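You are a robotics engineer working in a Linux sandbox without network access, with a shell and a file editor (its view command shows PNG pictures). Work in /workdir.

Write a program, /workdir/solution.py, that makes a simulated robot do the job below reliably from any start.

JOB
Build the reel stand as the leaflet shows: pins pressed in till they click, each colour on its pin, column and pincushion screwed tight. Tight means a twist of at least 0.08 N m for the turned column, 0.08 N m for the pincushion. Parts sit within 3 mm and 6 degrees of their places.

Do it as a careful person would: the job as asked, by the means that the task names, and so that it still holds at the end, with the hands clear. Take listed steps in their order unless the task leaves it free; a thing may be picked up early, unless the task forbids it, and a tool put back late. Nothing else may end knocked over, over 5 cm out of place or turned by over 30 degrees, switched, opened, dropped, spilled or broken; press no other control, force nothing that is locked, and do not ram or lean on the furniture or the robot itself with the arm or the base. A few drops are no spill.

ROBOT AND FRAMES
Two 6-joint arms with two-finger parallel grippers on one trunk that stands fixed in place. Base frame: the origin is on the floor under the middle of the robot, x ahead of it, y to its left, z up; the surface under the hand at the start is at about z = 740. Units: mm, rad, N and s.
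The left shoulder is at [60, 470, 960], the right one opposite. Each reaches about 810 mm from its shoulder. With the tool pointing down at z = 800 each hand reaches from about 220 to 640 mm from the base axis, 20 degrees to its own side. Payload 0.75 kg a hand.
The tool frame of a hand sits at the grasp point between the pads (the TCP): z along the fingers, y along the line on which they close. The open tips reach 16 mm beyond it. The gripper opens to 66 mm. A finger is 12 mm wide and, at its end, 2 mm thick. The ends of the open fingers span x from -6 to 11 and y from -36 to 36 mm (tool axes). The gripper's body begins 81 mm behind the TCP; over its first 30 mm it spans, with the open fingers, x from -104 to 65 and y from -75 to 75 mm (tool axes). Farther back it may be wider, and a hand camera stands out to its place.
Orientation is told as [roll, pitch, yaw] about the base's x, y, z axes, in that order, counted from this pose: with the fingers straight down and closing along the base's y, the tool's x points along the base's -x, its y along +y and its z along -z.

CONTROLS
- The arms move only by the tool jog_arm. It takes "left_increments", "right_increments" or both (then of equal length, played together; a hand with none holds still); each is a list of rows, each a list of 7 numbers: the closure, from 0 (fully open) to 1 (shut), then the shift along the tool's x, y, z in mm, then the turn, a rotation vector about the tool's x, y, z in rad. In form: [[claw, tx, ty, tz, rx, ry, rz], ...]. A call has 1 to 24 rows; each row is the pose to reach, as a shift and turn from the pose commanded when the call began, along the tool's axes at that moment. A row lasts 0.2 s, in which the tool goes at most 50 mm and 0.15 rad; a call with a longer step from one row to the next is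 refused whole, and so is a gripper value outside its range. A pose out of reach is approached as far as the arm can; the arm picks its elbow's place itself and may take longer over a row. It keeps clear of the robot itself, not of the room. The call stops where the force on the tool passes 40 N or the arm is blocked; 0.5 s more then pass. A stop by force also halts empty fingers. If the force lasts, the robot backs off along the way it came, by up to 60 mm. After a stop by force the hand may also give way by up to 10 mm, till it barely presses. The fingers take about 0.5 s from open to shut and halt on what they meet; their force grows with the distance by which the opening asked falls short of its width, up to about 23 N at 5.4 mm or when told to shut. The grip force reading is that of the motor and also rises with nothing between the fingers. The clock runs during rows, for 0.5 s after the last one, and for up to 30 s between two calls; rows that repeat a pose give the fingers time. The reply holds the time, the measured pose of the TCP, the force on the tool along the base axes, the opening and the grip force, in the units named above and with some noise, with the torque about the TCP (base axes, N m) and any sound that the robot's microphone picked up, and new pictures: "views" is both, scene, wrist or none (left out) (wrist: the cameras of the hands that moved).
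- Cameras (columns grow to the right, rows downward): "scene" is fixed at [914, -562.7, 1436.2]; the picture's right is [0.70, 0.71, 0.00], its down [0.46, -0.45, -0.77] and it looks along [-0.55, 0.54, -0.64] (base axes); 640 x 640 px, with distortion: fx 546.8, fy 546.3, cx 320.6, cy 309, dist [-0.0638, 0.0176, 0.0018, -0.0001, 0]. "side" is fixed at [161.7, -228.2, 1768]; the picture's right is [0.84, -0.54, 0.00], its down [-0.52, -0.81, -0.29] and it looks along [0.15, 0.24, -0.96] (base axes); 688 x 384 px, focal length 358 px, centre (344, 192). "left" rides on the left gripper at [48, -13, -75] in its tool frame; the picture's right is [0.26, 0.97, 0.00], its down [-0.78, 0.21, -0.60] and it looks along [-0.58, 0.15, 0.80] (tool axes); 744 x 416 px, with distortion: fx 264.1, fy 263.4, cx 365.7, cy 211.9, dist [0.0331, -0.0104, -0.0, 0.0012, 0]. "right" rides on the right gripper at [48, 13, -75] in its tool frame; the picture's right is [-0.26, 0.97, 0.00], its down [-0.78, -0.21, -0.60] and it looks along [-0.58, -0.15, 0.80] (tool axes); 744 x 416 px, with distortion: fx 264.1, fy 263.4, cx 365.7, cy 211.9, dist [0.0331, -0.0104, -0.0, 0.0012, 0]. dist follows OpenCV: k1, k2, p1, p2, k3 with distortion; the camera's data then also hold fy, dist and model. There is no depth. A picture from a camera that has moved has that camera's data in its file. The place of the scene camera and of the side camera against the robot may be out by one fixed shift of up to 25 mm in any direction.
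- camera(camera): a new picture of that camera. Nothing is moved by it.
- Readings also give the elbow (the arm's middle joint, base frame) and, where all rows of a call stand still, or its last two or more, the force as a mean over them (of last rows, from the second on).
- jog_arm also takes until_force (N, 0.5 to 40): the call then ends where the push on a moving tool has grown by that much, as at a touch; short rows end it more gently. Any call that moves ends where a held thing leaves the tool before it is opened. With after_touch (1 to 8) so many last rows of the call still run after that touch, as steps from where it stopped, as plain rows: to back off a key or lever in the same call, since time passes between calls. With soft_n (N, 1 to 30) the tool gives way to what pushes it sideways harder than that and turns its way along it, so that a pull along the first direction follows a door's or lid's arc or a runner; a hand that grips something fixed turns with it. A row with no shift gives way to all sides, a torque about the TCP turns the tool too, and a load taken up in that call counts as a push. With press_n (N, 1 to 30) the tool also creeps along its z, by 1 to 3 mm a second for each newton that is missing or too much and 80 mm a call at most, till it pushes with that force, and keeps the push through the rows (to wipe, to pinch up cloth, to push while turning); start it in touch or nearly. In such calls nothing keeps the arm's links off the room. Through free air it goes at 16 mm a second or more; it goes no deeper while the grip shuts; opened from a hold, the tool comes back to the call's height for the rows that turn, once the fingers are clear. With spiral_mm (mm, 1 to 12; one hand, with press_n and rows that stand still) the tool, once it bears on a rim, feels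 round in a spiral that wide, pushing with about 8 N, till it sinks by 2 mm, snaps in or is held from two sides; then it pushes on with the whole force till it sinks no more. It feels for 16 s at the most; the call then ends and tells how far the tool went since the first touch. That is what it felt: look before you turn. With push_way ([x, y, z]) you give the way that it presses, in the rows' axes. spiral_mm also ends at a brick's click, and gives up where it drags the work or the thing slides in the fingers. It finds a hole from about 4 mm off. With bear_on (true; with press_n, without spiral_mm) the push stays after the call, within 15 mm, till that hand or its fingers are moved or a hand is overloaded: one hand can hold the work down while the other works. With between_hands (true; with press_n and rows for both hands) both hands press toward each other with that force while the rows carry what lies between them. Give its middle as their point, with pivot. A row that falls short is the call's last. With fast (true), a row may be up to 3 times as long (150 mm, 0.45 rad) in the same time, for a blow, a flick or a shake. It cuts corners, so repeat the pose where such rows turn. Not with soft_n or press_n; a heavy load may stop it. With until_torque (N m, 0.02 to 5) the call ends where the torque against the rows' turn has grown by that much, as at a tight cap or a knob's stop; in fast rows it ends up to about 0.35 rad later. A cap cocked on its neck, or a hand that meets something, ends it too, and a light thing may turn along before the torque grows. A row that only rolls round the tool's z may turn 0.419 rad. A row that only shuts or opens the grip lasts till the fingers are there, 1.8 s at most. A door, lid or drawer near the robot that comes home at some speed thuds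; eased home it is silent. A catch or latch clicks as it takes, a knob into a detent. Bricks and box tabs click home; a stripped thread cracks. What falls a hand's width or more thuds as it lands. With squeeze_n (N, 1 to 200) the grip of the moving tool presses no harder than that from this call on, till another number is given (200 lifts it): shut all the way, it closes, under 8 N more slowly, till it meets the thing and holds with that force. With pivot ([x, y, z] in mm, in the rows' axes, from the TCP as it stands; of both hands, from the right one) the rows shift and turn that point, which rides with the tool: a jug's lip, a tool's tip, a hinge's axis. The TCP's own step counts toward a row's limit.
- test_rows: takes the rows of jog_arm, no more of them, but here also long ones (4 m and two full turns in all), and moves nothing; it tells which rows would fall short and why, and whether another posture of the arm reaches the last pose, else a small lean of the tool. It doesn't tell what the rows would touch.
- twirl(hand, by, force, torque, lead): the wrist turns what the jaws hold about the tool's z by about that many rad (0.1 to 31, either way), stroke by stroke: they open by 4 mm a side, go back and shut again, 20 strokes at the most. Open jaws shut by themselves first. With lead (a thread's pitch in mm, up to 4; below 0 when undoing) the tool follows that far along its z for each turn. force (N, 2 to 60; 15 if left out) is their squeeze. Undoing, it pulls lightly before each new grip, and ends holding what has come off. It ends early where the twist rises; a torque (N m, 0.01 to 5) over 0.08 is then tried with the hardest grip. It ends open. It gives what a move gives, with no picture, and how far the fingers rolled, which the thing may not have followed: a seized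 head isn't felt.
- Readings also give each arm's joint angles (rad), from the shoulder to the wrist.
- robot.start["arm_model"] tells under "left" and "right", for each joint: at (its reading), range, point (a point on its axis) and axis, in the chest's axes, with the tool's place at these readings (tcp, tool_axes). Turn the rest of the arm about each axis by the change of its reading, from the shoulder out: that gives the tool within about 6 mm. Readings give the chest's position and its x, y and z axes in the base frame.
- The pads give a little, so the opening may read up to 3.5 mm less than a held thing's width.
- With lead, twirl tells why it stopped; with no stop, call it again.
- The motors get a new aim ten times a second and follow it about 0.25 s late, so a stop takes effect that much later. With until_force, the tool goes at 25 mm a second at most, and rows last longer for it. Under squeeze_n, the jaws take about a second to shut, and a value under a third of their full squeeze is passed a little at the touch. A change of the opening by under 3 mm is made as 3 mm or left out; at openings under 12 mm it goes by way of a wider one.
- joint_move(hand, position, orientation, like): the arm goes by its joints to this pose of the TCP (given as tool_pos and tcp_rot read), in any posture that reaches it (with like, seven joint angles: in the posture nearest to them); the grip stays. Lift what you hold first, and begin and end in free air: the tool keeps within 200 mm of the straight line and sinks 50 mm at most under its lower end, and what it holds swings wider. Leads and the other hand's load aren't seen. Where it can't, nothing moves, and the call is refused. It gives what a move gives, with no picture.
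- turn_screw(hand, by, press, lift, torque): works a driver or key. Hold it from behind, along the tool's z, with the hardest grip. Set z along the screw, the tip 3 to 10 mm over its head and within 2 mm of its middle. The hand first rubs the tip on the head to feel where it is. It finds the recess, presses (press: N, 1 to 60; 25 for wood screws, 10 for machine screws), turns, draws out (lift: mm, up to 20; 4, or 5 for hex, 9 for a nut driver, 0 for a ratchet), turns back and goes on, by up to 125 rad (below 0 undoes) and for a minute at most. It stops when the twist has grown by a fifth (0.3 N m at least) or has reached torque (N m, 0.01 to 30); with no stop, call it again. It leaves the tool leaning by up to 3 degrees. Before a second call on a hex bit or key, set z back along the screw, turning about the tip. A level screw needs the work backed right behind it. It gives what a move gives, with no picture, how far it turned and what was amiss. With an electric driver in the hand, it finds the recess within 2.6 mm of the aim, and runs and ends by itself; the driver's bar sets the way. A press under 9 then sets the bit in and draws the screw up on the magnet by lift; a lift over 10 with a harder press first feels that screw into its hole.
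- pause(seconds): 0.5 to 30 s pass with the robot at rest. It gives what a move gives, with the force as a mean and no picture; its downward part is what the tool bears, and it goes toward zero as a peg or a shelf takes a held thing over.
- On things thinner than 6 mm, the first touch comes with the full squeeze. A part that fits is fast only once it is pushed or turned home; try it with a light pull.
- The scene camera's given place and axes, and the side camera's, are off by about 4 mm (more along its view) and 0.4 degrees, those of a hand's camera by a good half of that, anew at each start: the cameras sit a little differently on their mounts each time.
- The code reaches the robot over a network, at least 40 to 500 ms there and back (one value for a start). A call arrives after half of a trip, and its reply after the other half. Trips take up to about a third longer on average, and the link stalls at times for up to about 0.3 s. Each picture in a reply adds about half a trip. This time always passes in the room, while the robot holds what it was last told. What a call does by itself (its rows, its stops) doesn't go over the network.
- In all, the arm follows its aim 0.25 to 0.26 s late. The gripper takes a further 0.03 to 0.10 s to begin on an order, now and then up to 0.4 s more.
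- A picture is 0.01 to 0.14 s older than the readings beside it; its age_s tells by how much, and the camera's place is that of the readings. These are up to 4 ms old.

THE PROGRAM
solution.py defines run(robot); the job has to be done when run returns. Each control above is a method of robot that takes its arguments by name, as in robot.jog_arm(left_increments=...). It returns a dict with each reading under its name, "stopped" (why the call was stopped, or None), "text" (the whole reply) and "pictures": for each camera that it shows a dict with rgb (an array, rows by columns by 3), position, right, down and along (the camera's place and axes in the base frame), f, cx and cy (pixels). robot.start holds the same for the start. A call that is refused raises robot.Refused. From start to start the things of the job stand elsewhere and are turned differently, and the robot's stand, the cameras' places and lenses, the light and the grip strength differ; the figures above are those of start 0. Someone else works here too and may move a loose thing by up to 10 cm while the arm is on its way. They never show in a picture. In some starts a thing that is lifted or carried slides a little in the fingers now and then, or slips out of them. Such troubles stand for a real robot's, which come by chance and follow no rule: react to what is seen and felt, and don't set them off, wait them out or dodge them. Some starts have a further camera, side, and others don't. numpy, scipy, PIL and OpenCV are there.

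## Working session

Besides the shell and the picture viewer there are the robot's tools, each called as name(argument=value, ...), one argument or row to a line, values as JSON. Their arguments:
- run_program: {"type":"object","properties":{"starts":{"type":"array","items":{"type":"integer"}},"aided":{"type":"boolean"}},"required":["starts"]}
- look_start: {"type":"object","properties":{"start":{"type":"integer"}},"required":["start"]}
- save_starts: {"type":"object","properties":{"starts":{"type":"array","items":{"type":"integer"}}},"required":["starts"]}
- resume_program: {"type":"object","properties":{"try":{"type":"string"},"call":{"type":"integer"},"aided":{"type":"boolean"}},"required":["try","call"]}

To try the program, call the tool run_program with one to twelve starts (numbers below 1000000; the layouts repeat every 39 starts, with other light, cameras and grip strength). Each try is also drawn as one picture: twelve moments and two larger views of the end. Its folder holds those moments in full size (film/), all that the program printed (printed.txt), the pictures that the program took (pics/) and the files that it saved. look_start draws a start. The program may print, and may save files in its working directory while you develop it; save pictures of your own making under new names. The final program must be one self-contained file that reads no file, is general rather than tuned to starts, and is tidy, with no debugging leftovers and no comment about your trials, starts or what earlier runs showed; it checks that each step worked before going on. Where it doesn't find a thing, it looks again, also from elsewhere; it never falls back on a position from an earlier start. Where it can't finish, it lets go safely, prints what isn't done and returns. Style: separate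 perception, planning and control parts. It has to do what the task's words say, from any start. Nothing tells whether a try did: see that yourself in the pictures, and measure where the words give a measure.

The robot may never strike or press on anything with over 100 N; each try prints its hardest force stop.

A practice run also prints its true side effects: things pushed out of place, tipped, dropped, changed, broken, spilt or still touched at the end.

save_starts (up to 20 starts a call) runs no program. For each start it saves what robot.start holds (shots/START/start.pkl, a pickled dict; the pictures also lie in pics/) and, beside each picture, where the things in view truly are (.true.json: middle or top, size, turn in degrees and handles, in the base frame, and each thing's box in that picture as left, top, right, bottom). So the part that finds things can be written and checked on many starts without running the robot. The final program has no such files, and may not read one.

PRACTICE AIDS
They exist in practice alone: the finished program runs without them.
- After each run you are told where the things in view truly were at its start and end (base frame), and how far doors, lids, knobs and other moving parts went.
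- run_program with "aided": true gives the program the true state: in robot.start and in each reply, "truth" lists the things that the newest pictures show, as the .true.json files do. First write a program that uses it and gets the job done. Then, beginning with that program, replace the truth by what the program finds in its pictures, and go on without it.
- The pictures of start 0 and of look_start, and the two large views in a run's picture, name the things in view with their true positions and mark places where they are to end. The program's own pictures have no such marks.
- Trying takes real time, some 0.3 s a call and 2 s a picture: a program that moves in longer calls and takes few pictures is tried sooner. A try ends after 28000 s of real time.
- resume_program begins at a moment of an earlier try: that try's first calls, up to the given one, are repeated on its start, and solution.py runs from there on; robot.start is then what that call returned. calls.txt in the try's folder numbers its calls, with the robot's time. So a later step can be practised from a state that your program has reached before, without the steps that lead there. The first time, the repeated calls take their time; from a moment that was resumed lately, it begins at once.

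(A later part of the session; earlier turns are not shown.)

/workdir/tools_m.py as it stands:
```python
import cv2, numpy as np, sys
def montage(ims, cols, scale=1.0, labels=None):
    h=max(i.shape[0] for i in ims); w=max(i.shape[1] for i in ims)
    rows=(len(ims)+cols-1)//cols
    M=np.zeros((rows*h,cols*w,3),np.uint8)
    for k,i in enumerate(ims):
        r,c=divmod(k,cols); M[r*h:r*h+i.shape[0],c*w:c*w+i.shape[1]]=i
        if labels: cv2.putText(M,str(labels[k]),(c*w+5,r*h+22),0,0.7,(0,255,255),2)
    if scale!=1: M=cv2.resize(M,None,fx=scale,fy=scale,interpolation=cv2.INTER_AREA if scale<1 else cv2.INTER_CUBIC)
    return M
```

```bash
cd /workdir; cat dev/hook.py dev/x4.py dev/replay.py dev/common.py
```

```text
# ---- development hook
import pickle, os, sys, time, traceback, copy, builtins
np.set_printoptions(precision=2, suppress=True, linewidth=200)
_LOG = open('dev.log', 'w')
def say(*a):
    builtins.print(*a, file=_LOG, flush=True)
def print(*a):
    say('PRINT', *a); builtins.print(*a)
class Proxy:
    def __init__(s, robot, n=0):
        s.r, s.start, s.Refused, s.n, s.things, s.origin = robot, robot.start, robot.Refused, n, [], None
        s.out = open('calls.pkl', 'wb'); s.note(robot.start); s.first = list(s.things)
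    def note(s, r):
        s.last = r
        if r.get('truth'):
            t = r['truth']; s.things = t['things'] if isinstance(t, dict) else t
            for t in s.things:
                if 'board' in t['name']: s.origin = np.array([t['centre'][0] + 45, t['centre'][1], 746])
    def __getattr__(s, name):
        def call(**k):
            r = getattr(s.r, name)(**k); s.n += 1; s.note(r)
            pickle.dump((s.n, name, k, {a: b for a, b in r.items() if a != 'pictures'}), s.out); s.out.flush()
            if r.get('stopped') or r.get('heard'): say(f'#{s.n} {name} !!!', r.get('stopped'), r.get('heard'))
            return r
        return call
    def __reduce__(s): return (type(None), ())
PROXY = None
def START(): return int(os.getcwd().split('start')[-1].split('_')[0])
def true_name(part): return 'reel pin' if part.name.startswith('pin ') else ('large reel' if part.radius > 15 else 'small reel') if 'reel' in part.name else part.name
def true_of(part, things=None):
    ts = [t for t in things or PROXY.things if true_name(part) in t['name']]
    if not ts or PROXY.origin is None: return None
    t = min(ts, key=lambda t: norm(t['centre'] - PROXY.origin - (part.middle if part.T is not None else 0)))
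    return t['centre'] - PROXY.origin, t['tilt'], t['yaw']
def versus(part):
    t = true_of(part)
    if t is None or part.T is None: return ''
    return f'err{(part.middle - t[0]).round(1)} tilt {np.degrees(np.arccos(part.T[2, 2])):.0f}/{t[1]} yaw {np.degrees(np.arctan2(part.T[1, 0], part.T[0, 0])):.0f}/{t[2]:.0f}'
def overlay(picture, bodies):
    im = cv2.resize(np.clip(picture.rgb * 1.25, 0, 255).astype(np.uint8)[..., ::-1], None, fx=2, fy=2, interpolation=cv2.INTER_CUBIC)
    for u, v in Edges(picture, bodies).uv: cv2.circle(im, (int((2 * u + .5) * 16), int((2 * v + .5) * 16)), 14, (0, 255, 0), -1, cv2.LINE_AA, 4)
    return im
def snap(scene): return {b.name: (b.T, b.cov) for b in [scene.base, scene.easel] + scene.parts}
_see = Scene.see
def see(self, arm, free=None, **k):
    os.makedirs('see', exist_ok=True); t0 = time.process_time(); tag = f'see/{PROXY.n:04d}'
    while os.path.exists(tag + '.pkl'): tag += 'b'
    pickle.dump(dict(poses=snap(self), cal=arm.calibration.__dict__, q=arm.q, opening=arm.opening, name=arm.name, load=arm.load and arm.load.name,
                     in_hand=arm.in_hand, free={p.name: c for p, c in (free or {}).items()}, fitted={p.name: (h.name, l) for p, (h, l) in self.fitted.items()},
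                     shot={a: b for a, b in arm.reply['pictures'][arm.name].items() if a != 'rgb'}), open(tag + '.pkl', 'wb'))
    tool, held, before = arm.tool, arm.in_hand, {p: p.T for p in free or {}}
    picture, r = _see(self, arm, free, **k)
    o = f'#{PROXY.n} see {arm.name[0]} q{r.quality:.2f} n{sum(r.counts.values()):.0f} tool{twist_between(tool, arm.tool)[:3].round(1)} base{self.base.T[:2, 3].round(1)}'
    for p in free or {}:
        d = twist_between(held, arm.in_hand) if p is arm.load else twist_between(before[p], p.T)
        o += f' | {p.name} q{r.qualities[p]:.2f} n{r.counts[p]:.0f} d{d[:3].round(1)} {np.degrees(d[3:]).round(1)} z{p.T[2, 3]:.1f} {versus(p)}'
    say(o)
    return picture, r
Scene.see = see
_follow = Arm.follow
_MOVES = open('moves.pkl', 'wb')
def follow(self, path, look=False, **k):
    q0, trim = self.q, self.trim.copy()
    _follow(self, path, look, **k)
    who = sys._getframe(1).f_code.co_name; who = sys._getframe(2).f_code.co_name if who == 'glide' else who
    pickle.dump(dict(n=PROXY.n, name=self.name, q0=q0, path=np.array(path), aim=self.aim, q=self.q, trim=trim, kind=who, load=self.load and self.load.name), _MOVES); _MOVES.flush()
    more = f' twist{self.twist:.3f} T{self.reply[self.name + "_ft_torque"]}' if who in ('stroke', 'screw_on') else ''
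    say(f'#{PROXY.n} t{self.reply["time"]:.0f} {who} {self.name[0]} err{(self.tool - self.calibration.tool(path[-1]))[:3, 3].round(1)} F{np.round(self.reply[self.name + "_contact_force"]).astype(int)} open{self.opening}' + more)
Arm.follow = follow
def traced(cls, name, tell):
    old = getattr(cls, name)
    def new(self, *a, **k):
        t0 = time.process_time(); r = old(self, *a, **k); say(f'>> {name}', tell(self, r, *a), f'{time.process_time() - t0:.1f}s'); return r
    setattr(cls, name, new)
traced(Handler, 'sink', lambda b, r, arm, place: f'{arm.load.name} miss{b.miss(arm, place.T)} entry {place.entry:.1f}')
traced(Handler, 'line_up', lambda b, r, arm, place, off: f'miss{b.miss(arm, place.T)} offset{off[:2]}')
traced(Handler, 'plan', lambda b, r, part, goal: f'{part.name} cost {r.cost:.1f} ' + (f'{r.arm.name} pitch {np.degrees(np.arcsin(-r.pick[2, 0])):.0f} to {r.place.T[:3, 3]}' if r.arm else ''))
traced(Handler, 'plan_put', lambda b, r, arm, place: f'cost {r.cost:.1f} pitch {np.degrees(np.arcsin(-r.tool[2, 0])):.0f} arc {np.degrees(r.arc):.0f}')
traced(Handler, 'find', lambda b, r, part: f'{part.name} {part.T is not None and part.middle} {versus(part)}')
_search, _settle = search, settle
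def search(part, *a, **k):
    r = _search(part, *a, **k); say('search', part.name, f'{r[0]:.2f}'); return r
def settle(part, *a, **k):
    r = _settle(part, *a, **k)
    if sys._getframe(1).f_code.co_name == 'pick': say('settle', part.name, f'{r[0]:.2f}')
    return r
_survey = Handler.survey
def survey(b):
    _survey(b)
    if not os.path.exists('survey.pkl'):
        pickle.dump([{**p.__dict__, 'rgb': np.clip(p.rgb + .5, 0, 255).astype(np.uint8)} for p in b.pictures], open('survey.pkl', 'wb'))
Handler.survey = survey
def checkpoint(b, tag):
    os.makedirs('state', exist_ok=True); objs, ids = [], {}
    def enc(o):
        if isinstance(o, (Body, Lathe, Hull, Place, Arm, Calibration, Scene, Handler)):
            if id(o) not in ids:
                ids[id(o)] = len(objs); objs.append(None)
                objs[ids[id(o)]] = type(o).__name__, {k: enc(v) for k, v in o.__dict__.items() if k not in ('robot', 'reply', 'pictures', 'overview')}
            return ('@obj', ids[id(o)])
        if isinstance(o, dict): return ('@dict', [(enc(k), enc(v)) for k, v in o.items()])
        if isinstance(o, list): return [enc(v) for v in o]
        if type(o) is tuple: return ('@tuple', [enc(v) for v in o])
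        return o
    enc(b); pickle.dump((PROXY.n, objs), open(f'state/{tag}.pkl', 'wb')); say(f'CHECKPOINT {tag} call {PROXY.n}')
def restore(path, robot=None):
    n, objs = pickle.load(open(path, 'rb')); made = [globals()[c].__new__(globals()[c]) for c, _ in objs]
    def dec(o):
        if type(o) is tuple: return made[o[1]] if o[0] == '@obj' else {dec(k): dec(v) for k, v in o[1]} if o[0] == '@dict' else tuple(dec(v) for v in o[1])
        return [dec(v) for v in o] if isinstance(o, list) else o
    for m, (_, d) in zip(made, objs): m.__dict__.update({k: dec(v) for k, v in d.items()})
    b = made[0]; b.robot, b.pictures = PROXY, []
    if PROXY:
        PROXY.n = n
        for a in b.arms: a.robot, a.reply = PROXY, PROXY.start
    return b
_attempt = Builder.attempt
def attempt(b, name, *a):
    checkpoint(b, name.replace(' ', '_')); say(f'========== {name} t{PROXY.last["time"]:.0f} cpu{time.process_time():.0f}'); return _attempt(b, name, *a)
Builder.attempt = attempt
_recover = Handler.recover
def recover(b):
    say(traceback.format_exc()); return _recover(b)
Handler.recover = recover
_run = globals().get('run')
def run(robot):
    global PROXY
    PROXY = Proxy(robot)
    try: (globals().get('experiment') or _run)(PROXY)
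    except Exception: say(traceback.format_exc()); builtins.print(traceback.format_exc()[-400:])
    say('END cpu', time.process_time(), 't', PROXY.last['time'])
def seed(b):
    for part in (b.scene.column, b.scene.thimble):
        t = true_of(part, PROXY.first)
        if t and (part.T is None or norm(part.middle - t[0]) > 10) and t[1] < 5:
            say('SEEDED', part.name); part.T = shift(*t[0] - UP * part.height / 2)
def experiment(robot):
    b = Builder(robot); b.begin(); seed(b)
    steps = list(b.steps())
    for step in steps[:2] if START() // 39 % 2 == 0 else steps[4:5]: b.attempt(*step)
    checkpoint(b, 'end')
exec(open('/workdir/dev/common.py').read())
class Mock(Arm):
    def __init__(s): pass
CALLS={}
def calls_of(run):
    if run not in CALLS: CALLS[run]={c[0]:c[3] for c in stream(f'/workdir/runs/{run}/calls.pkl')}
    return CALLS[run]
PICS={}
def load_see(run,n,tag=''):
    calls=calls_of(run); run=f'/workdir/runs/{run}'
    d=pickle.load(open(f'{run}/see/{n:04d}{tag}.pkl','rb')); sc=Scene()
    by={x.name:x for x in [sc.base,sc.easel]+sc.parts}
    for k,(T,cov) in d['poses'].items(): by[k].T,by[k].cov=T,cov
    sc.fitted={by[k]:(by[h],l) for k,(h,l) in d.get('fitted',{}).items()}; sc.by=by
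    a=Mock(); a.calibration=Calibration.__new__(Calibration); a.calibration.__dict__=d['cal']
    a.q,a.opening,a.name,a.in_hand,a.load=d['q'],d['opening'],d['name'],d['in_hand'],by.get(d['load'])
    if n in calls: a.q=readq(calls[n],a.name); a.truth=calls[n].get('truth')
    if run not in PICS: PICS[run]=[(f,json.load(open(f))['position']) for f in sorted(glob.glob(f'{run}/pics/*.json')) if not f.endswith('true.json')]
    fs=[f for f,p in PICS[run] if f.endswith(a.name+'.json') and np.allclose(p,d['shot']['position'],atol=.06)]
    f=fs[0].replace('.json','.png')
    a.reply=dict(pictures={a.name:dict(d['shot'],rgb=cv2.imread(f)[...,::-1].copy())})
    return sc,a,{by[k]:c for k,c in d['free'].items()}
def sees(run): return sorted({int(os.path.basename(f)[:4]) for f in glob.glob(f'/workdir/runs/{run}/see/*.pkl')})
def overlay(picture,bodies,z=2,box=None,gain=1.3,dots=True,**k):
    im=cv2.resize(np.clip(picture.rgb*gain,0,255).astype(np.uint8)[...,::-1],None,fx=z,fy=z,interpolation=cv2.INTER_CUBIC)
    if dots:
        for u,v in Edges(picture,bodies,**k).uv: cv2.circle(im,(int((z*u+(z-1)/2)*16),int((z*v+(z-1)/2)*16)),14,(0,255,0),-1,cv2.LINE_AA,4)
    return im if box is None else im[max(box[1],0)*z:box[3]*z,max(box[0],0)*z:box[2]*z]
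def rendered(picture,bodies,z,box,gain=1.3):
    uv=picture.grid(1/z,box[:2],box[2:]); return np.clip(picture.render(bodies,uv)[2][...,::-1]*gain,0,255).astype(np.uint8)
import os
os.environ['OMP_NUM_THREADS']=os.environ['OPENBLAS_NUM_THREADS']='1'
import sys,pickle,glob,json,time
sys.path.insert(0,'/workdir')
from tools_m import montage
for _f in sorted(glob.glob('/workdir/src/[a-z]_*.py')): exec(compile(open(_f).read(),_f,'exec'))
np.set_printoptions(precision=1,suppress=True,linewidth=170)
def truth(s):
    th={}
    for f in glob.glob(f'/workdir/shots/{s%39}/pics/*.true.json'):
        for t in json.load(open(f))['things']: th[(t['name'],tuple(t['centre']))]=t
    return list(th.values())
def centre(s):
    b=[t for t in truth(s) if 'board' in t['name']][0]['centre'];return np.array([b[0]+45,b[1],746])
RUNS=[('006_start1',1),('006_start4',4),('006_start8',8),('006_start13',13),('007_start3',3),('007_start5',5),('007_start12',12),('007_start22',22),('007_start29',29),('007_start38',38)]
def stream(path):
    out=[]
    with open(path,'rb') as f:
        while True:
            try: out.append(pickle.load(f))
            except EOFError: return out
def readq(r,h):
    side=1 if h=='right' else -1
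    return inverse(pose(Rotation.from_euler('xyz',r[h+'_tcp_rot']).as_matrix()@DOWN,np.array(r[h+'_tool_pos'])-(60,-470*side,960)))
```

```bash
cd /workdir; ls start0/pics v | head -100; for s in 0 4 51 64; do echo == $s; grep -E ">> find|SEEDED|^search" runs/015_start$s/dev.log | head -40; done
```

```text
start0/pics:
000_left.json
000_left.png
000_right.json
000_right.png
000_scene.json
000_scene.png
000_side.json
000_side.png

v:
a.png
a0.png
a1.png
a2.png
b.png
posed1.pkl
posed12.pkl
posed13.pkl
posed22.pkl
posed29.pkl
posed3.pkl
posed38.pkl
posed4.pkl
posed5.pkl
posed8.pkl
q1.txt
q2.txt
r1.txt
src_before_ctx3
== 0
>> find pin 1 [ 50.  150.   28.5] err[0.  0.  0.5] tilt 0/0 yaw 0/-90 0.0s
>> find pin 2 [ 50.  205.   28.5] err[0.  0.  0.5] tilt 0/0 yaw 0/-90 0.0s
>> find pin 3 [ 50.  260.   28.5] err[0.  0.  0.5] tilt 0/0 yaw 0/-90 0.0s
>> find pin 4 [ 50.  315.   28.5] err[0.  0.  0.5] tilt 0/0 yaw 0/-90 0.0s
search upper tier 0.62
>> find upper tier [-167.08 -364.05   18.97] err[-0.1 -0.  -0. ] tilt 0/0 yaw 86/-4 1.4s
search pincushion 0.51
>> find pincushion [-149.33   68.82   19.96] err[-0.3 -0.2 -0. ] tilt 0/0 yaw -0/93 1.7s
search column 0.59
>> find column [  55.29 -139.84   61.42] err[0.3 0.2 0.4] tilt 0/0 yaw -0/-90 1.9s
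search red reel 0.61
>> find red reel [-184.05  251.02   20.66] err[-0.1  0.  -0.3] tilt 0/0 yaw 0/120 1.1s
search yellow reel 0.44
>> find yellow reel [-193.87  394.53   17.99] err[-1.9  2.5 -1. ] tilt 11/15 yaw -2/-172 1.7s
search green reel 0.71
>> find green reel [ 14.42 355.5   20.93] err[ 0.4  0.5 -0.1] tilt 0/0 yaw -0/70 1.1s
search blue reel 0.50
>> find blue reel [-98.19 264.88  20.97] err[-0.2 -0.1 -0. ] tilt 0/0 yaw 0/174 1.2s
search pink reel 0.53
>> find pink reel [-187.02 -244.08   14.  ] err[-0.  -0.1 -0. ] tilt 0/0 yaw 0/-174 1.2s
search purple reel 0.50
>> find purple reel [ -54.77 -255.01   13.98] err[ 0.2 -0.  -0. ] tilt 0/0 yaw -0/123 1.2s
search orange reel 0.66
>> find orange reel [-169.09 -139.31   13.86] err[-0.1 -0.3 -0.1] tilt 0/0 yaw 0/71 1.2s
search thimble 0.49
>> find thimble [228.55 337.3    2.97] err[215.6 506.3  -8. ] tilt 90/0 yaw -20/94 1.6s
SEEDED thimble
>> find pin 1 [ 50.  150.   28.5] err[0.  0.  0.5] tilt 0/0 yaw 0/-90 0.0s
>> find pin 2 [ 50.  205.   28.5] err[0.  0.  0.5] tilt 0/0 yaw 0/-90 0.0s
>> find pin 3 [ 50.  260.   28.5] err[0.  0.  0.5] tilt 0/0 yaw 0/-90 0.0s
>> find pin 4 [ 50.  315.   28.5] err[0.  0.  0.5] tilt 0/0 yaw 0/-90 0.0s
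>> find pin 1 [ 50.  150.   28.5] err[0.  0.  0.5] tilt 0/0 yaw 0/-90 0.0s
>> find pin 2 [ 50.  205.   28.5] err[0.  0.  0.5] tilt 0/0 yaw 0/-90 0.0s
>> find pin 3 [ 50.  260.   28.5] err[0.  0.  0.5] tilt 0/0 yaw 0/-90 0.0s
>> find pin 4 [ 50.  315.   28.5] err[0.  0.  0.5] tilt 0/0 yaw 0/-90 0.0s
>> find pin 2 [ 50.  205.   28.5] err[0.  0.  0.5] tilt 0/0 yaw 0/-90 0.0s
>> find pin 2 [ 50.  150.   28.5] err[0.  0.  0.5] tilt nan/0 yaw 0/-90 0.0s
search pin 2 0.58
>> find pin 2 [ 146.14 -138.15   -1.5 ] err[101.1 -93.1 -47.5] tilt 81/0 yaw -45/-167 1.5s
>> find pin 2 [ 146.14 -138.15   -1.5 ] err[101.1 -93.1 -47.5] tilt 81/0 yaw -45/-167 0.0s
== 4
>> find pin 1 [ 50.  150.   28.5] err[0.  0.  0.5] tilt 0/0 yaw 0/-90 0.0s
>> find pin 2 [ 50.  205.   28.5] err[0.  0.  0.5] tilt 0/0 yaw 0/-90 0.0s
>> find pin 3 [ 50.  260.   28.5] err[0.  0.  0.5] tilt 0/0 yaw 0/-90 0.0s
>> find pin 4 [ 50.  315.   28.5] err[0.  0.  0.5] tilt 0/0 yaw 0/-90 0.0s
search upper tier 0.29
>> find upper tier False  2.8s
search pincushion 0.47
>> find pincushion [-134.5    36.08   20.  ] err[-0.5  0.1  0. ] tilt 0/0 yaw -0/-146 1.8s
search column 0.65
>> find column [  54.97 -139.95   61.62] err[-0.   0.1  0.6] tilt 0/0 yaw 0/-90 2.0s
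search red reel 0.63
>> find red reel [-139.19  233.92   20.78] err[-0.2 -0.1 -0.2] tilt 0/0 yaw 0/-42 1.1s
search yellow reel 0.63
>> find yellow reel [-220.14  215.13   18.35] err[-0.1  0.1  0.4] tilt 13/13 yaw 0/46 1.2s
search green reel 0.69
>> find green reel [-163.16  295.24   20.71] err[-0.2  0.2 -0.3] tilt 0/0 yaw -0/-59 1.1s
search blue reel 0.54
>> find blue reel [-194.14  -49.85   20.95] err[-0.1  0.2 -0. ] tilt 0/0 yaw -0/164 1.4s
search pink reel 0.58
>> find pink reel [ -60.1  -217.39   13.94] err[-0.1 -0.4 -0.1] tilt 0/0 yaw -0/1 1.1s
search purple reel 0.53
>> find purple reel [-195.38 -227.24   13.97] err[-0.4 -0.2 -0. ] tilt 0/0 yaw -0/159 1.2s
search orange reel 0.67
>> find orange reel [ -84.83 -159.94   13.89] err[ 0.2  0.1 -0.1] tilt 0/0 yaw 0/167 1.2s
search thimble 0.35
>> find thimble [ 26.93 466.51   2.99] err[ 56.9 617.5  -8. ] tilt 90/0 yaw 91/142 1.9s
SEEDED thimble
>> find pin 1 [ 50.  150.   28.5] err[0.  0.  0.5] tilt 0/0 yaw 0/-90 0.0s
>> find pin 2 [ 50.  205.   28.5] err[0.  0.  0.5] tilt 0/0 yaw 0/-90 0.0s
>> find pin 3 [ 50.  260.   28.5] err[0.  0.  0.5] tilt 0/0 yaw 0/-90 0.0s
>> find pin 4 [ 50.  315.   28.5] err[0.  0.  0.5] tilt 0/0 yaw 0/-90 0.0s
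>> find pin 1 [ 50.  150.   28.5] err[0.  0.  0.5] tilt 0/0 yaw 0/-90 0.0s
>> find pin 1 [ 50.  150.   28.5] err[0.  0.  0.5] tilt 0/0 yaw 0/-90 0.0s
>> find pin 2 [ 50.  205.   28.5] err[0.  0.  0.5] tilt 0/0 yaw 0/-90 0.0s
>> find pin 3 [ 50.  260.   28.5] err[0.  0.  0.5] tilt 0/0 yaw 0/-90 0.0s
>> find pin 4 [ 50.  315.   28.5] err[0.  0.  0.5] tilt 0/0 yaw 0/-90 0.0s
>> find pin 1 [ 50.  150.   28.5] err[0.  0.  0.5] tilt 0/0 yaw 0/-90 0.0s
>> find pin 1 [ 50.  150.   28.5] err[0.  0.  0.5] tilt 0/0 yaw 0/-90 0.0s
>> find pin 2 [ 50.  205.   28.5] err[0.  0.  0.5] tilt 0/0 yaw 0/-90 0.0s
>> find pin 3 [ 50.  260.   28.5] err[0.  0.  0.5] tilt 0/0 yaw 0/-90 0.0s
== 51
>> find pin 1 [ 50.  150.   28.5] err[0.  0.  0.5] tilt 0/0 yaw 0/-90 0.0s
>> find pin 2 [ 50.  205.   28.5] err[0.  0.  0.5] tilt 0/0 yaw 0/-90 0.0s
>> find pin 3 [ 50.  260.   28.5] err[0.  0.  0.5] tilt 0/0 yaw 0/-90 0.0s
>> find pin 4 [ 50.  315.   28.5] err[0.  0.  0.5] tilt 0/0 yaw 0/-90 0.0s
search upper tier 0.46
>> find upper tier [ 101.04 -308.53   18.82] err[ 0.  -0.5 -0.2] tilt 0/0 yaw 12/-78 3.3s
search pincushion 0.53
>> find pincushion [-108.17  168.11   19.99] err[-0.2  0.1 -0. ] tilt 0/0 yaw -0/-175 2.2s
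search column 0.32
>> find column [192.19 -23.04  55.52] err[137.2 117.   -5.5] tilt 0/0 yaw -0/-90 2.0s
search red reel 0.63
>> find red reel [ -6.75 220.61  20.77] err[ 0.3 -0.4 -0.2] tilt 0/0 yaw -0/-174 1.2s
search yellow reel 0.69
>> find yellow reel [-54.9  362.12  20.88] err[ 0.1  0.1 -0.1] tilt 0/0 yaw -1/78 1.2s
search green reel 0.70
>> find green reel [-171.16  287.12   20.75] err[-0.2  0.1 -0.3] tilt 0/0 yaw -0/90 1.2s
search blue reel 0.58
>> find blue reel [-156.24  394.03   17.29] err[ 0.8  1.  -0.7] tilt 14/15 yaw 1/64 1.4s
search pink reel 0.57
>> find pink reel [ -43.79 -309.97   13.94] err[ 0.2  0.  -0.1] tilt 0/0 yaw -0/-165 1.1s
search purple reel 0.52
>> find purple reel [ -55.78 -245.88   13.98] err[ 0.2  0.1 -0. ] tilt 0/0 yaw 0/-78 1.2s
search orange reel 0.63
>> find orange reel [-161.31  102.78   13.88] err[-0.3 -0.2 -0.1] tilt 0/0 yaw 0/109 1.1s
search thimble 0.43
>> find thimble [198.84 225.73   3.05] err[372.8  68.7  -8. ] tilt 90/0 yaw -20/-88 1.6s
SEEDED column
SEEDED thimble
>> find column [  55. -140.   61.] err[0. 0. 0.] tilt 0/0 yaw 0/-90 0.0s
== 64
>> find pin 1 [ 50.  150.   28.5] err[0.  0.  0.5] tilt 0/0 yaw 0/-90 0.0s
>> find pin 2 [ 50.  205.   28.5] err[0.  0.  0.5] tilt 0/0 yaw 0/-90 0.0s
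>> find pin 3 [ 50.  260.   28.5] err[0.  0.  0.5] tilt 0/0 yaw 0/-90 0.0s
>> find pin 4 [ 50.  315.   28.5] err[0.  0.  0.5] tilt 0/0 yaw 0/-90 0.0s
search upper tier 0.74
>> find upper tier [ -17.66 -270.9    18.97] err[ 0.3  0.1 -0. ] tilt 0/0 yaw -148/123 1.2s
search pincushion 0.52
>> find pincushion [-135.96  161.56   19.99] err[ 0.   0.6 -0. ] tilt 0/0 yaw 0/71 1.7s
search column 0.68
>> find column [  55.14 -139.57   61.54] err[0.1 0.4 0.5] tilt 0/0 yaw -0/-90 2.2s
search red reel 0.59
>> find red reel [-189.24  373.29   20.85] err[-0.2  0.3 -0.1] tilt 0/0 yaw 0/155 1.6s
search yellow reel 0.74
>> find yellow reel [-80.04 369.35  20.94] err[-0.   0.3 -0.1] tilt 0/0 yaw 0/-151 1.2s
search green reel 0.73
>> find green reel [ -2.87 346.38  20.9 ] err[ 0.1  0.4 -0.1] tilt 0/0 yaw 0/123 1.1s
search blue reel 0.54
>> find blue reel [-64.2  204.08  20.87] err[-0.2  0.1 -0.1] tilt 0/0 yaw 0/-95 1.5s
search pink reel 0.58
>> find pink reel [-175.29 -284.52   13.89] err[-0.3 -0.5 -0.1] tilt 0/0 yaw 0/-136 1.5s
search purple reel 0.55
>> find purple reel [-182.38 -200.26   13.95] err[-0.4 -0.3 -0. ] tilt 0/0 yaw -0/163 1.2s
search orange reel 0.65
>> find orange reel [ -18.3  -139.25   13.93] err[-0.3 -0.2 -0.1] tilt 0/0 yaw 0/-85 1.2s
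search thimble 0.43
>> find thimble [ 26.83 466.3    3.  ] err[192.8 450.3  -8. ] tilt 90/0 yaw 92/-41 2.0s
SEEDED thimble
>> find column [  55.14 -139.57   61.54] err[0.1 0.4 0.5] tilt 0/0 yaw -0/-90 0.0s
```

View /workdir/start0/pics/000_scene.png

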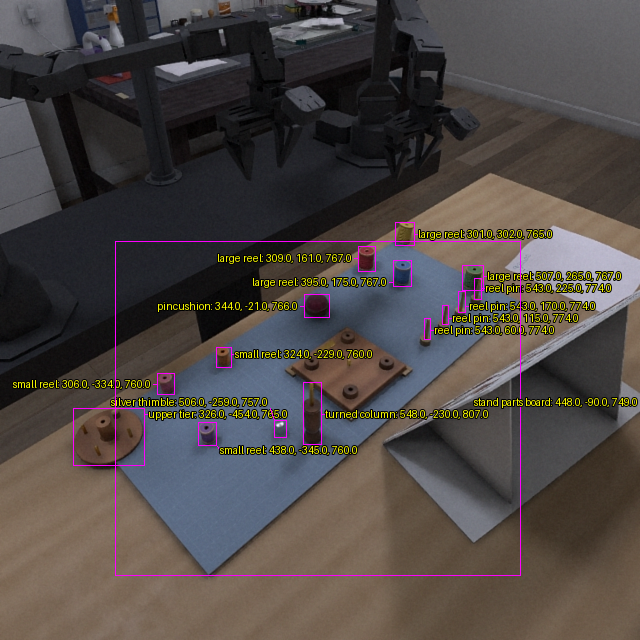

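```bash
cd /workdir; cat dev/strokes.py; python dev/strokes.py 015_start51 015_start64 | cut -c1-150 | awk 'NR<=22 || (NR>45 && NR<70)'; grep -n "=====" runs/015_start{0,4,51,64}/dev.log; free -m
```

```text
import re,sys
for run in sys.argv[1:]:
    tw=[];n=0
    for l in open(f'/workdir/runs/{run}/dev.log'):
        if ' stroke ' in l: tw.append(re.search(r'twist(\S+)',l)[1]+'/'+re.search(r'T\[.*, (\S+)\]',l)[1]); after=True
        elif ' see ' in l and tw:
            print(l.split()[0],' '.join(tw),re.search(r'base\[.*?\]',l)[0],re.search(r' z(\S+) ',l)[1],l.split('/')[-1].strip()); tw=[]; n+=1
            if n>34: break
        elif '!!!' in l or 'PRINT' in l or 'plan' in l: print(l.strip())
>> plan column cost 3.4 right pitch 10 to [ 0.19  0.37 15.38] 0.8s
>> plan_put cost 1.4 pitch 11 arc 135 0.0s
#37 0.031/0.04 0.043/0.08 base[-0.4 -0.1] 20.1 -150
#46 0.040/0.07 0.008/0.07 base[-0.7 -0.3] 20.3 76
#53 0.067/0.06 0.073/0.08 base[-0.9 -0.4] 20.0 -59
#62 0.110/0.06 0.036/0.09 base[-0.8 -0.4] 19.7 166
#72 0.052/0.06 0.034/0.08 base[-0.8 -0.5] 19.3 31
#80 0.056/0.07 0.050/0.09 base[-0.9 -0.7] 18.9 -103
#88 0.060/0.07 0.050/0.08 base[-1.  -0.8] 18.5 122
#98 0.068/0.03 0.066/0.04 base[-1.  -0.7] 18.2 -12
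#105 0.041/0.06 0.023/0.07 base[-1.  -0.7] 17.8 -147
#114 0.015/0.02 0.034/0.05 base[-1.  -0.7] 17.4 79
#121 0.074/0.06 0.096/0.25 base[-1.  -0.8] 17.2 -15
#128 0.045/0.17 0.118/0.24 base[-0.7 -0.6] 17.0 -15
#135 0.072/0.18 0.096/0.23 base[-0.7 -0.6] 17.1 -15
#143 0.131/0.24 0.106/0.28 base[-0.6 -0.4] 17.0 -15
#150 0.085/0.17 0.096/0.28 base[-0.4 -0.3] 17.0 -15
#157 0.058/0.14 0.110/0.23 base[-0.7 -0.4] 17.1 -15
#164 0.098/0.19 0.103/0.3 base[-0.6 -0.4] 17.1 -15
#171 0.080/0.21 0.078/0.27 base[-0.7 -0.4] 17.1 -15
#179 0.057/0.16 0.077/0.31 base[-0.6 -0.4] 17.1 -15
#186 0.052/0.16 0.069/0.21 base[-0.6 -0.4] 17.1 -15
#58 0.097/0.05 0.042/0.04 base[-0.5 -0.3] 18.8 57
#67 0.076/0.04 0.024/0.08 base[-0.4 -0.1] 18.6 -48
#73 0.083/0.03 0.068/0.02 base[-0.4 -0.1] 18.3 -153
#79 0.114/0.02 0.041/0.07 base[-0.4 -0.1] 18.0 102
#85 0.029/0.06 0.044/0.09 base[-0.4 -0. ] 17.7 -4
#91 0.064/0.09 0.009/0.07 base[-0.4  0. ] 17.4 -109
#97 0.106/0.06 0.017/0.08 base[-0.4  0.2] 17.1 145
#103 0.058/0.06 0.016/0.1 base[-0.3  0.3] 16.8 40
#109 -0.020/0.1 0.048/0.25 base[-0.3  0.2] 16.6 -31
#115 0.026/0.3 0.084/0.28 base[-0.3  0.2] 16.6 -31
#122 0.076/0.22 0.101/0.31 base[-0.2  0.2] 16.6 -31
#128 0.101/0.27 0.123/0.24 base[-0.3  0.2] 16.6 -31
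#135 0.114/0.24 0.042/0.28 base[-0.3  0.1] 16.6 -31
#141 0.077/0.22 0.065/0.28 base[-0.3  0.1] 16.6 -31
#148 0.079/0.25 0.010/0.3 base[-0.3  0.2] 16.6 -31
#156 0.100/0.24 0.069/0.27 base[-0.3  0.2] 16.6 -31
#164 0.101/0.2 0.063/0.22 base[-0.2  0.1] 16.6 -31
#171 0.042/0.2 0.157/0.28 base[-0.3  0. ] 16.6 -31
#176 0.101/0.26 0.096/0.32 base[-0.2  0. ] 16.6 -31
#183 0.090/0.25 0.111/0.31 base[-0.2 -0.1] 16.6 -31
#189 0.095/0.24 0.044/0.28 base[-0.2 -0. ] 16.6 -31
#195 0.138/0.26 0.074/0.25 base[-0.2 -0.1] 16.6 -31
#200 0.040/0.25 0.047/0.2 base[-0.3 -0.1] 16.6 -31
#205 0.085/0.27 0.049/0.21 base[-0.3 -0.1] 16.6 -31
runs/015_start0/dev.log:46:========== pin for the green reel t41 cpu18
runs/015_start0/dev.log:94:========== pin for the blue reel t133 cpu21
runs/015_start0/dev.log:446:    checkpoint(b, name.replace(' ', '_')); say(f'========== {name} t{PROXY.last["time"]:.0f} cpu{time.process_time():.0f}'); return _attempt(b, name, *a)
runs/015_start4/dev.log:46:========== pin for the green reel t35 cpu20
runs/015_start4/dev.log:205:    checkpoint(b, name.replace(' ', '_')); say(f'========== {name} t{PROXY.last["time"]:.0f} cpu{time.process_time():.0f}'); return _attempt(b, name, *a)
runs/015_start51/dev.log:47:========== column t39 cpu21
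runs/015_start51/dev.log:1262:    checkpoint(b, name.replace(' ', '_')); say(f'========== {name} t{PROXY.last["time"]:.0f} cpu{time.process_time():.0f}'); return _attempt(b, name, *a)
runs/015_start64/dev.log:46:========== column t37 cpu19
               total        used        free      shared  buff/cache   available
Mem:            3984         346        3579          13         285        3638
Swap:              0           0           0
```

```bash
cd /workdir; awk '/========== pin for the green/,/========== pin for the blue/' runs/015_start4/dev.log | cut -c1-190 | head -90
```

```text
========== pin for the green reel t35 cpu20
>> find pin 1 [ 50.  150.   28.5] err[0.  0.  0.5] tilt 0/0 yaw 0/-90 0.0s
>> find pin 2 [ 50.  205.   28.5] err[0.  0.  0.5] tilt 0/0 yaw 0/-90 0.0s
>> find pin 3 [ 50.  260.   28.5] err[0.  0.  0.5] tilt 0/0 yaw 0/-90 0.0s
>> find pin 4 [ 50.  315.   28.5] err[0.  0.  0.5] tilt 0/0 yaw 0/-90 0.0s
>> plan pin 1 cost inf  0.0s
>> plan pin 2 cost inf  0.0s
>> plan pin 3 cost inf  0.0s
>> plan pin 4 cost inf  0.0s
>> find pin 1 [ 50.  150.   28.5] err[0.  0.  0.5] tilt 0/0 yaw 0/-90 0.0s
>> plan pin 1 cost inf  0.0s
PRINT pin for the green reel: no grip brings the pin 1 to its place
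Traceback (most recent call last):
  File "solution.py", line 1830, in attempt
    return step(*arguments)
  File "solution.py", line 1780, in fit_pin
    self.set_in(pin, socket)
    ~~~~~~~~~~~^^^^^^^^^^^^^
  File "solution.py", line 1736, in set_in
    arm = self.bring(part, goal).arm
          ~~~~~~~~~~^^^^^^^^^^^^
  File "solution.py", line 1725, in bring
    raise Trouble(f'no grip brings the {part.name} to its place')
<run_path>.Trouble: no grip brings the pin 1 to its place

#13 t56 retreat r err[-1. -1. -3.] F[ 0  0 -2] open66.0
>> find pin 1 [ 50.  150.   28.5] err[0.  0.  0.5] tilt 0/0 yaw 0/-90 0.0s
>> find pin 2 [ 50.  205.   28.5] err[0.  0.  0.5] tilt 0/0 yaw 0/-90 0.0s
>> find pin 3 [ 50.  260.   28.5] err[0.  0.  0.5] tilt 0/0 yaw 0/-90 0.0s
>> find pin 4 [ 50.  315.   28.5] err[0.  0.  0.5] tilt 0/0 yaw 0/-90 0.0s
>> plan pin 1 cost inf  0.0s
>> plan pin 2 cost inf  0.0s
>> plan pin 3 cost inf  0.0s
>> plan pin 4 cost inf  0.0s
>> find pin 1 [ 50.  150.   28.5] err[0.  0.  0.5] tilt 0/0 yaw 0/-90 0.0s
>> plan pin 1 cost inf  0.0s
PRINT pin for the green reel: no grip brings the pin 1 to its place
Traceback (most recent call last):
  File "solution.py", line 1830, in attempt
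    return step(*arguments)
  File "solution.py", line 1780, in fit_pin
    self.set_in(pin, socket)
    ~~~~~~~~~~~^^^^^^^^^^^^^
  File "solution.py", line 1736, in set_in
    arm = self.bring(part, goal).arm
          ~~~~~~~~~~^^^^^^^^^^^^
  File "solution.py", line 1725, in bring
    raise Trouble(f'no grip brings the {part.name} to its place')
<run_path>.Trouble: no grip brings the pin 1 to its place

#16 t61 retreat r err[-1.2 -0.2 -2.5] F[ 1  1 -2] open66.0
>> find pin 1 [ 50.  150.   28.5] err[0.  0.  0.5] tilt 0/0 yaw 0/-90 0.0s
>> find pin 2 [ 50.  205.   28.5] err[0.  0.  0.5] tilt 0/0 yaw 0/-90 0.0s
>> find pin 3 [ 50.  260.   28.5] err[0.  0.  0.5] tilt 0/0 yaw 0/-90 0.0s
>> find pin 4 [ 50.  315.   28.5] err[0.  0.  0.5] tilt 0/0 yaw 0/-90 0.0s
>> plan pin 1 cost inf  0.0s
>> plan pin 2 cost inf  0.0s
>> plan pin 3 cost inf  0.0s
>> plan pin 4 cost inf  0.0s
>> find pin 1 [ 50.  150.   28.5] err[0.  0.  0.5] tilt 0/0 yaw 0/-90 0.0s
>> plan pin 1 cost inf  0.0s
PRINT pin for the green reel: no grip brings the pin 1 to its place
Traceback (most recent call last):
  File "solution.py", line 1830, in attempt
    return step(*arguments)
  File "solution.py", line 1780, in fit_pin
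    self.set_in(pin, socket)
    ~~~~~~~~~~~^^^^^^^^^^^^^
  File "solution.py", line 1736, in set_in
    arm = self.bring(part, goal).arm
          ~~~~~~~~~~^^^^^^^^^^^^
  File "solution.py", line 1725, in bring
    raise Trouble(f'no grip brings the {part.name} to its place')
<run_path>.Trouble: no grip brings the pin 1 to its place

#19 t66 retreat r err[-0.9 -0.5 -1.5] F[ 0 -1 -2] open66.0
>> find pin 1 [ 50.  150.   28.5] err[0.  0.  0.5] tilt 0/0 yaw 0/-90 0.0s
>> find pin 2 [ 50.  205.   28.5] err[0.  0.  0.5] tilt 0/0 yaw 0/-90 0.0s
>> find pin 3 [ 50.  260.   28.5] err[0.  0.  0.5] tilt 0/0 yaw 0/-90 0.0s
>> find pin 4 [ 50.  315.   28.5] err[0.  0.  0.5] tilt 0/0 yaw 0/-90 0.0s
>> plan pin 1 cost inf  0.0s
>> plan pin 2 cost inf  0.0s
>> plan pin 3 cost inf  0.0s
>> plan pin 4 cost inf  0.0s
>> find pin 1 [ 50.  150.   28.5] err[0.  0.  0.5] tilt 0/0 yaw 0/-90 0.0s
>> plan pin 1 cost inf  0.0s
PRINT pin for the green reel: no grip brings the pin 1 to its place
Traceback (most recent call last):
  File "solution.py", line 1830, in attempt
    return step(*arguments)
```

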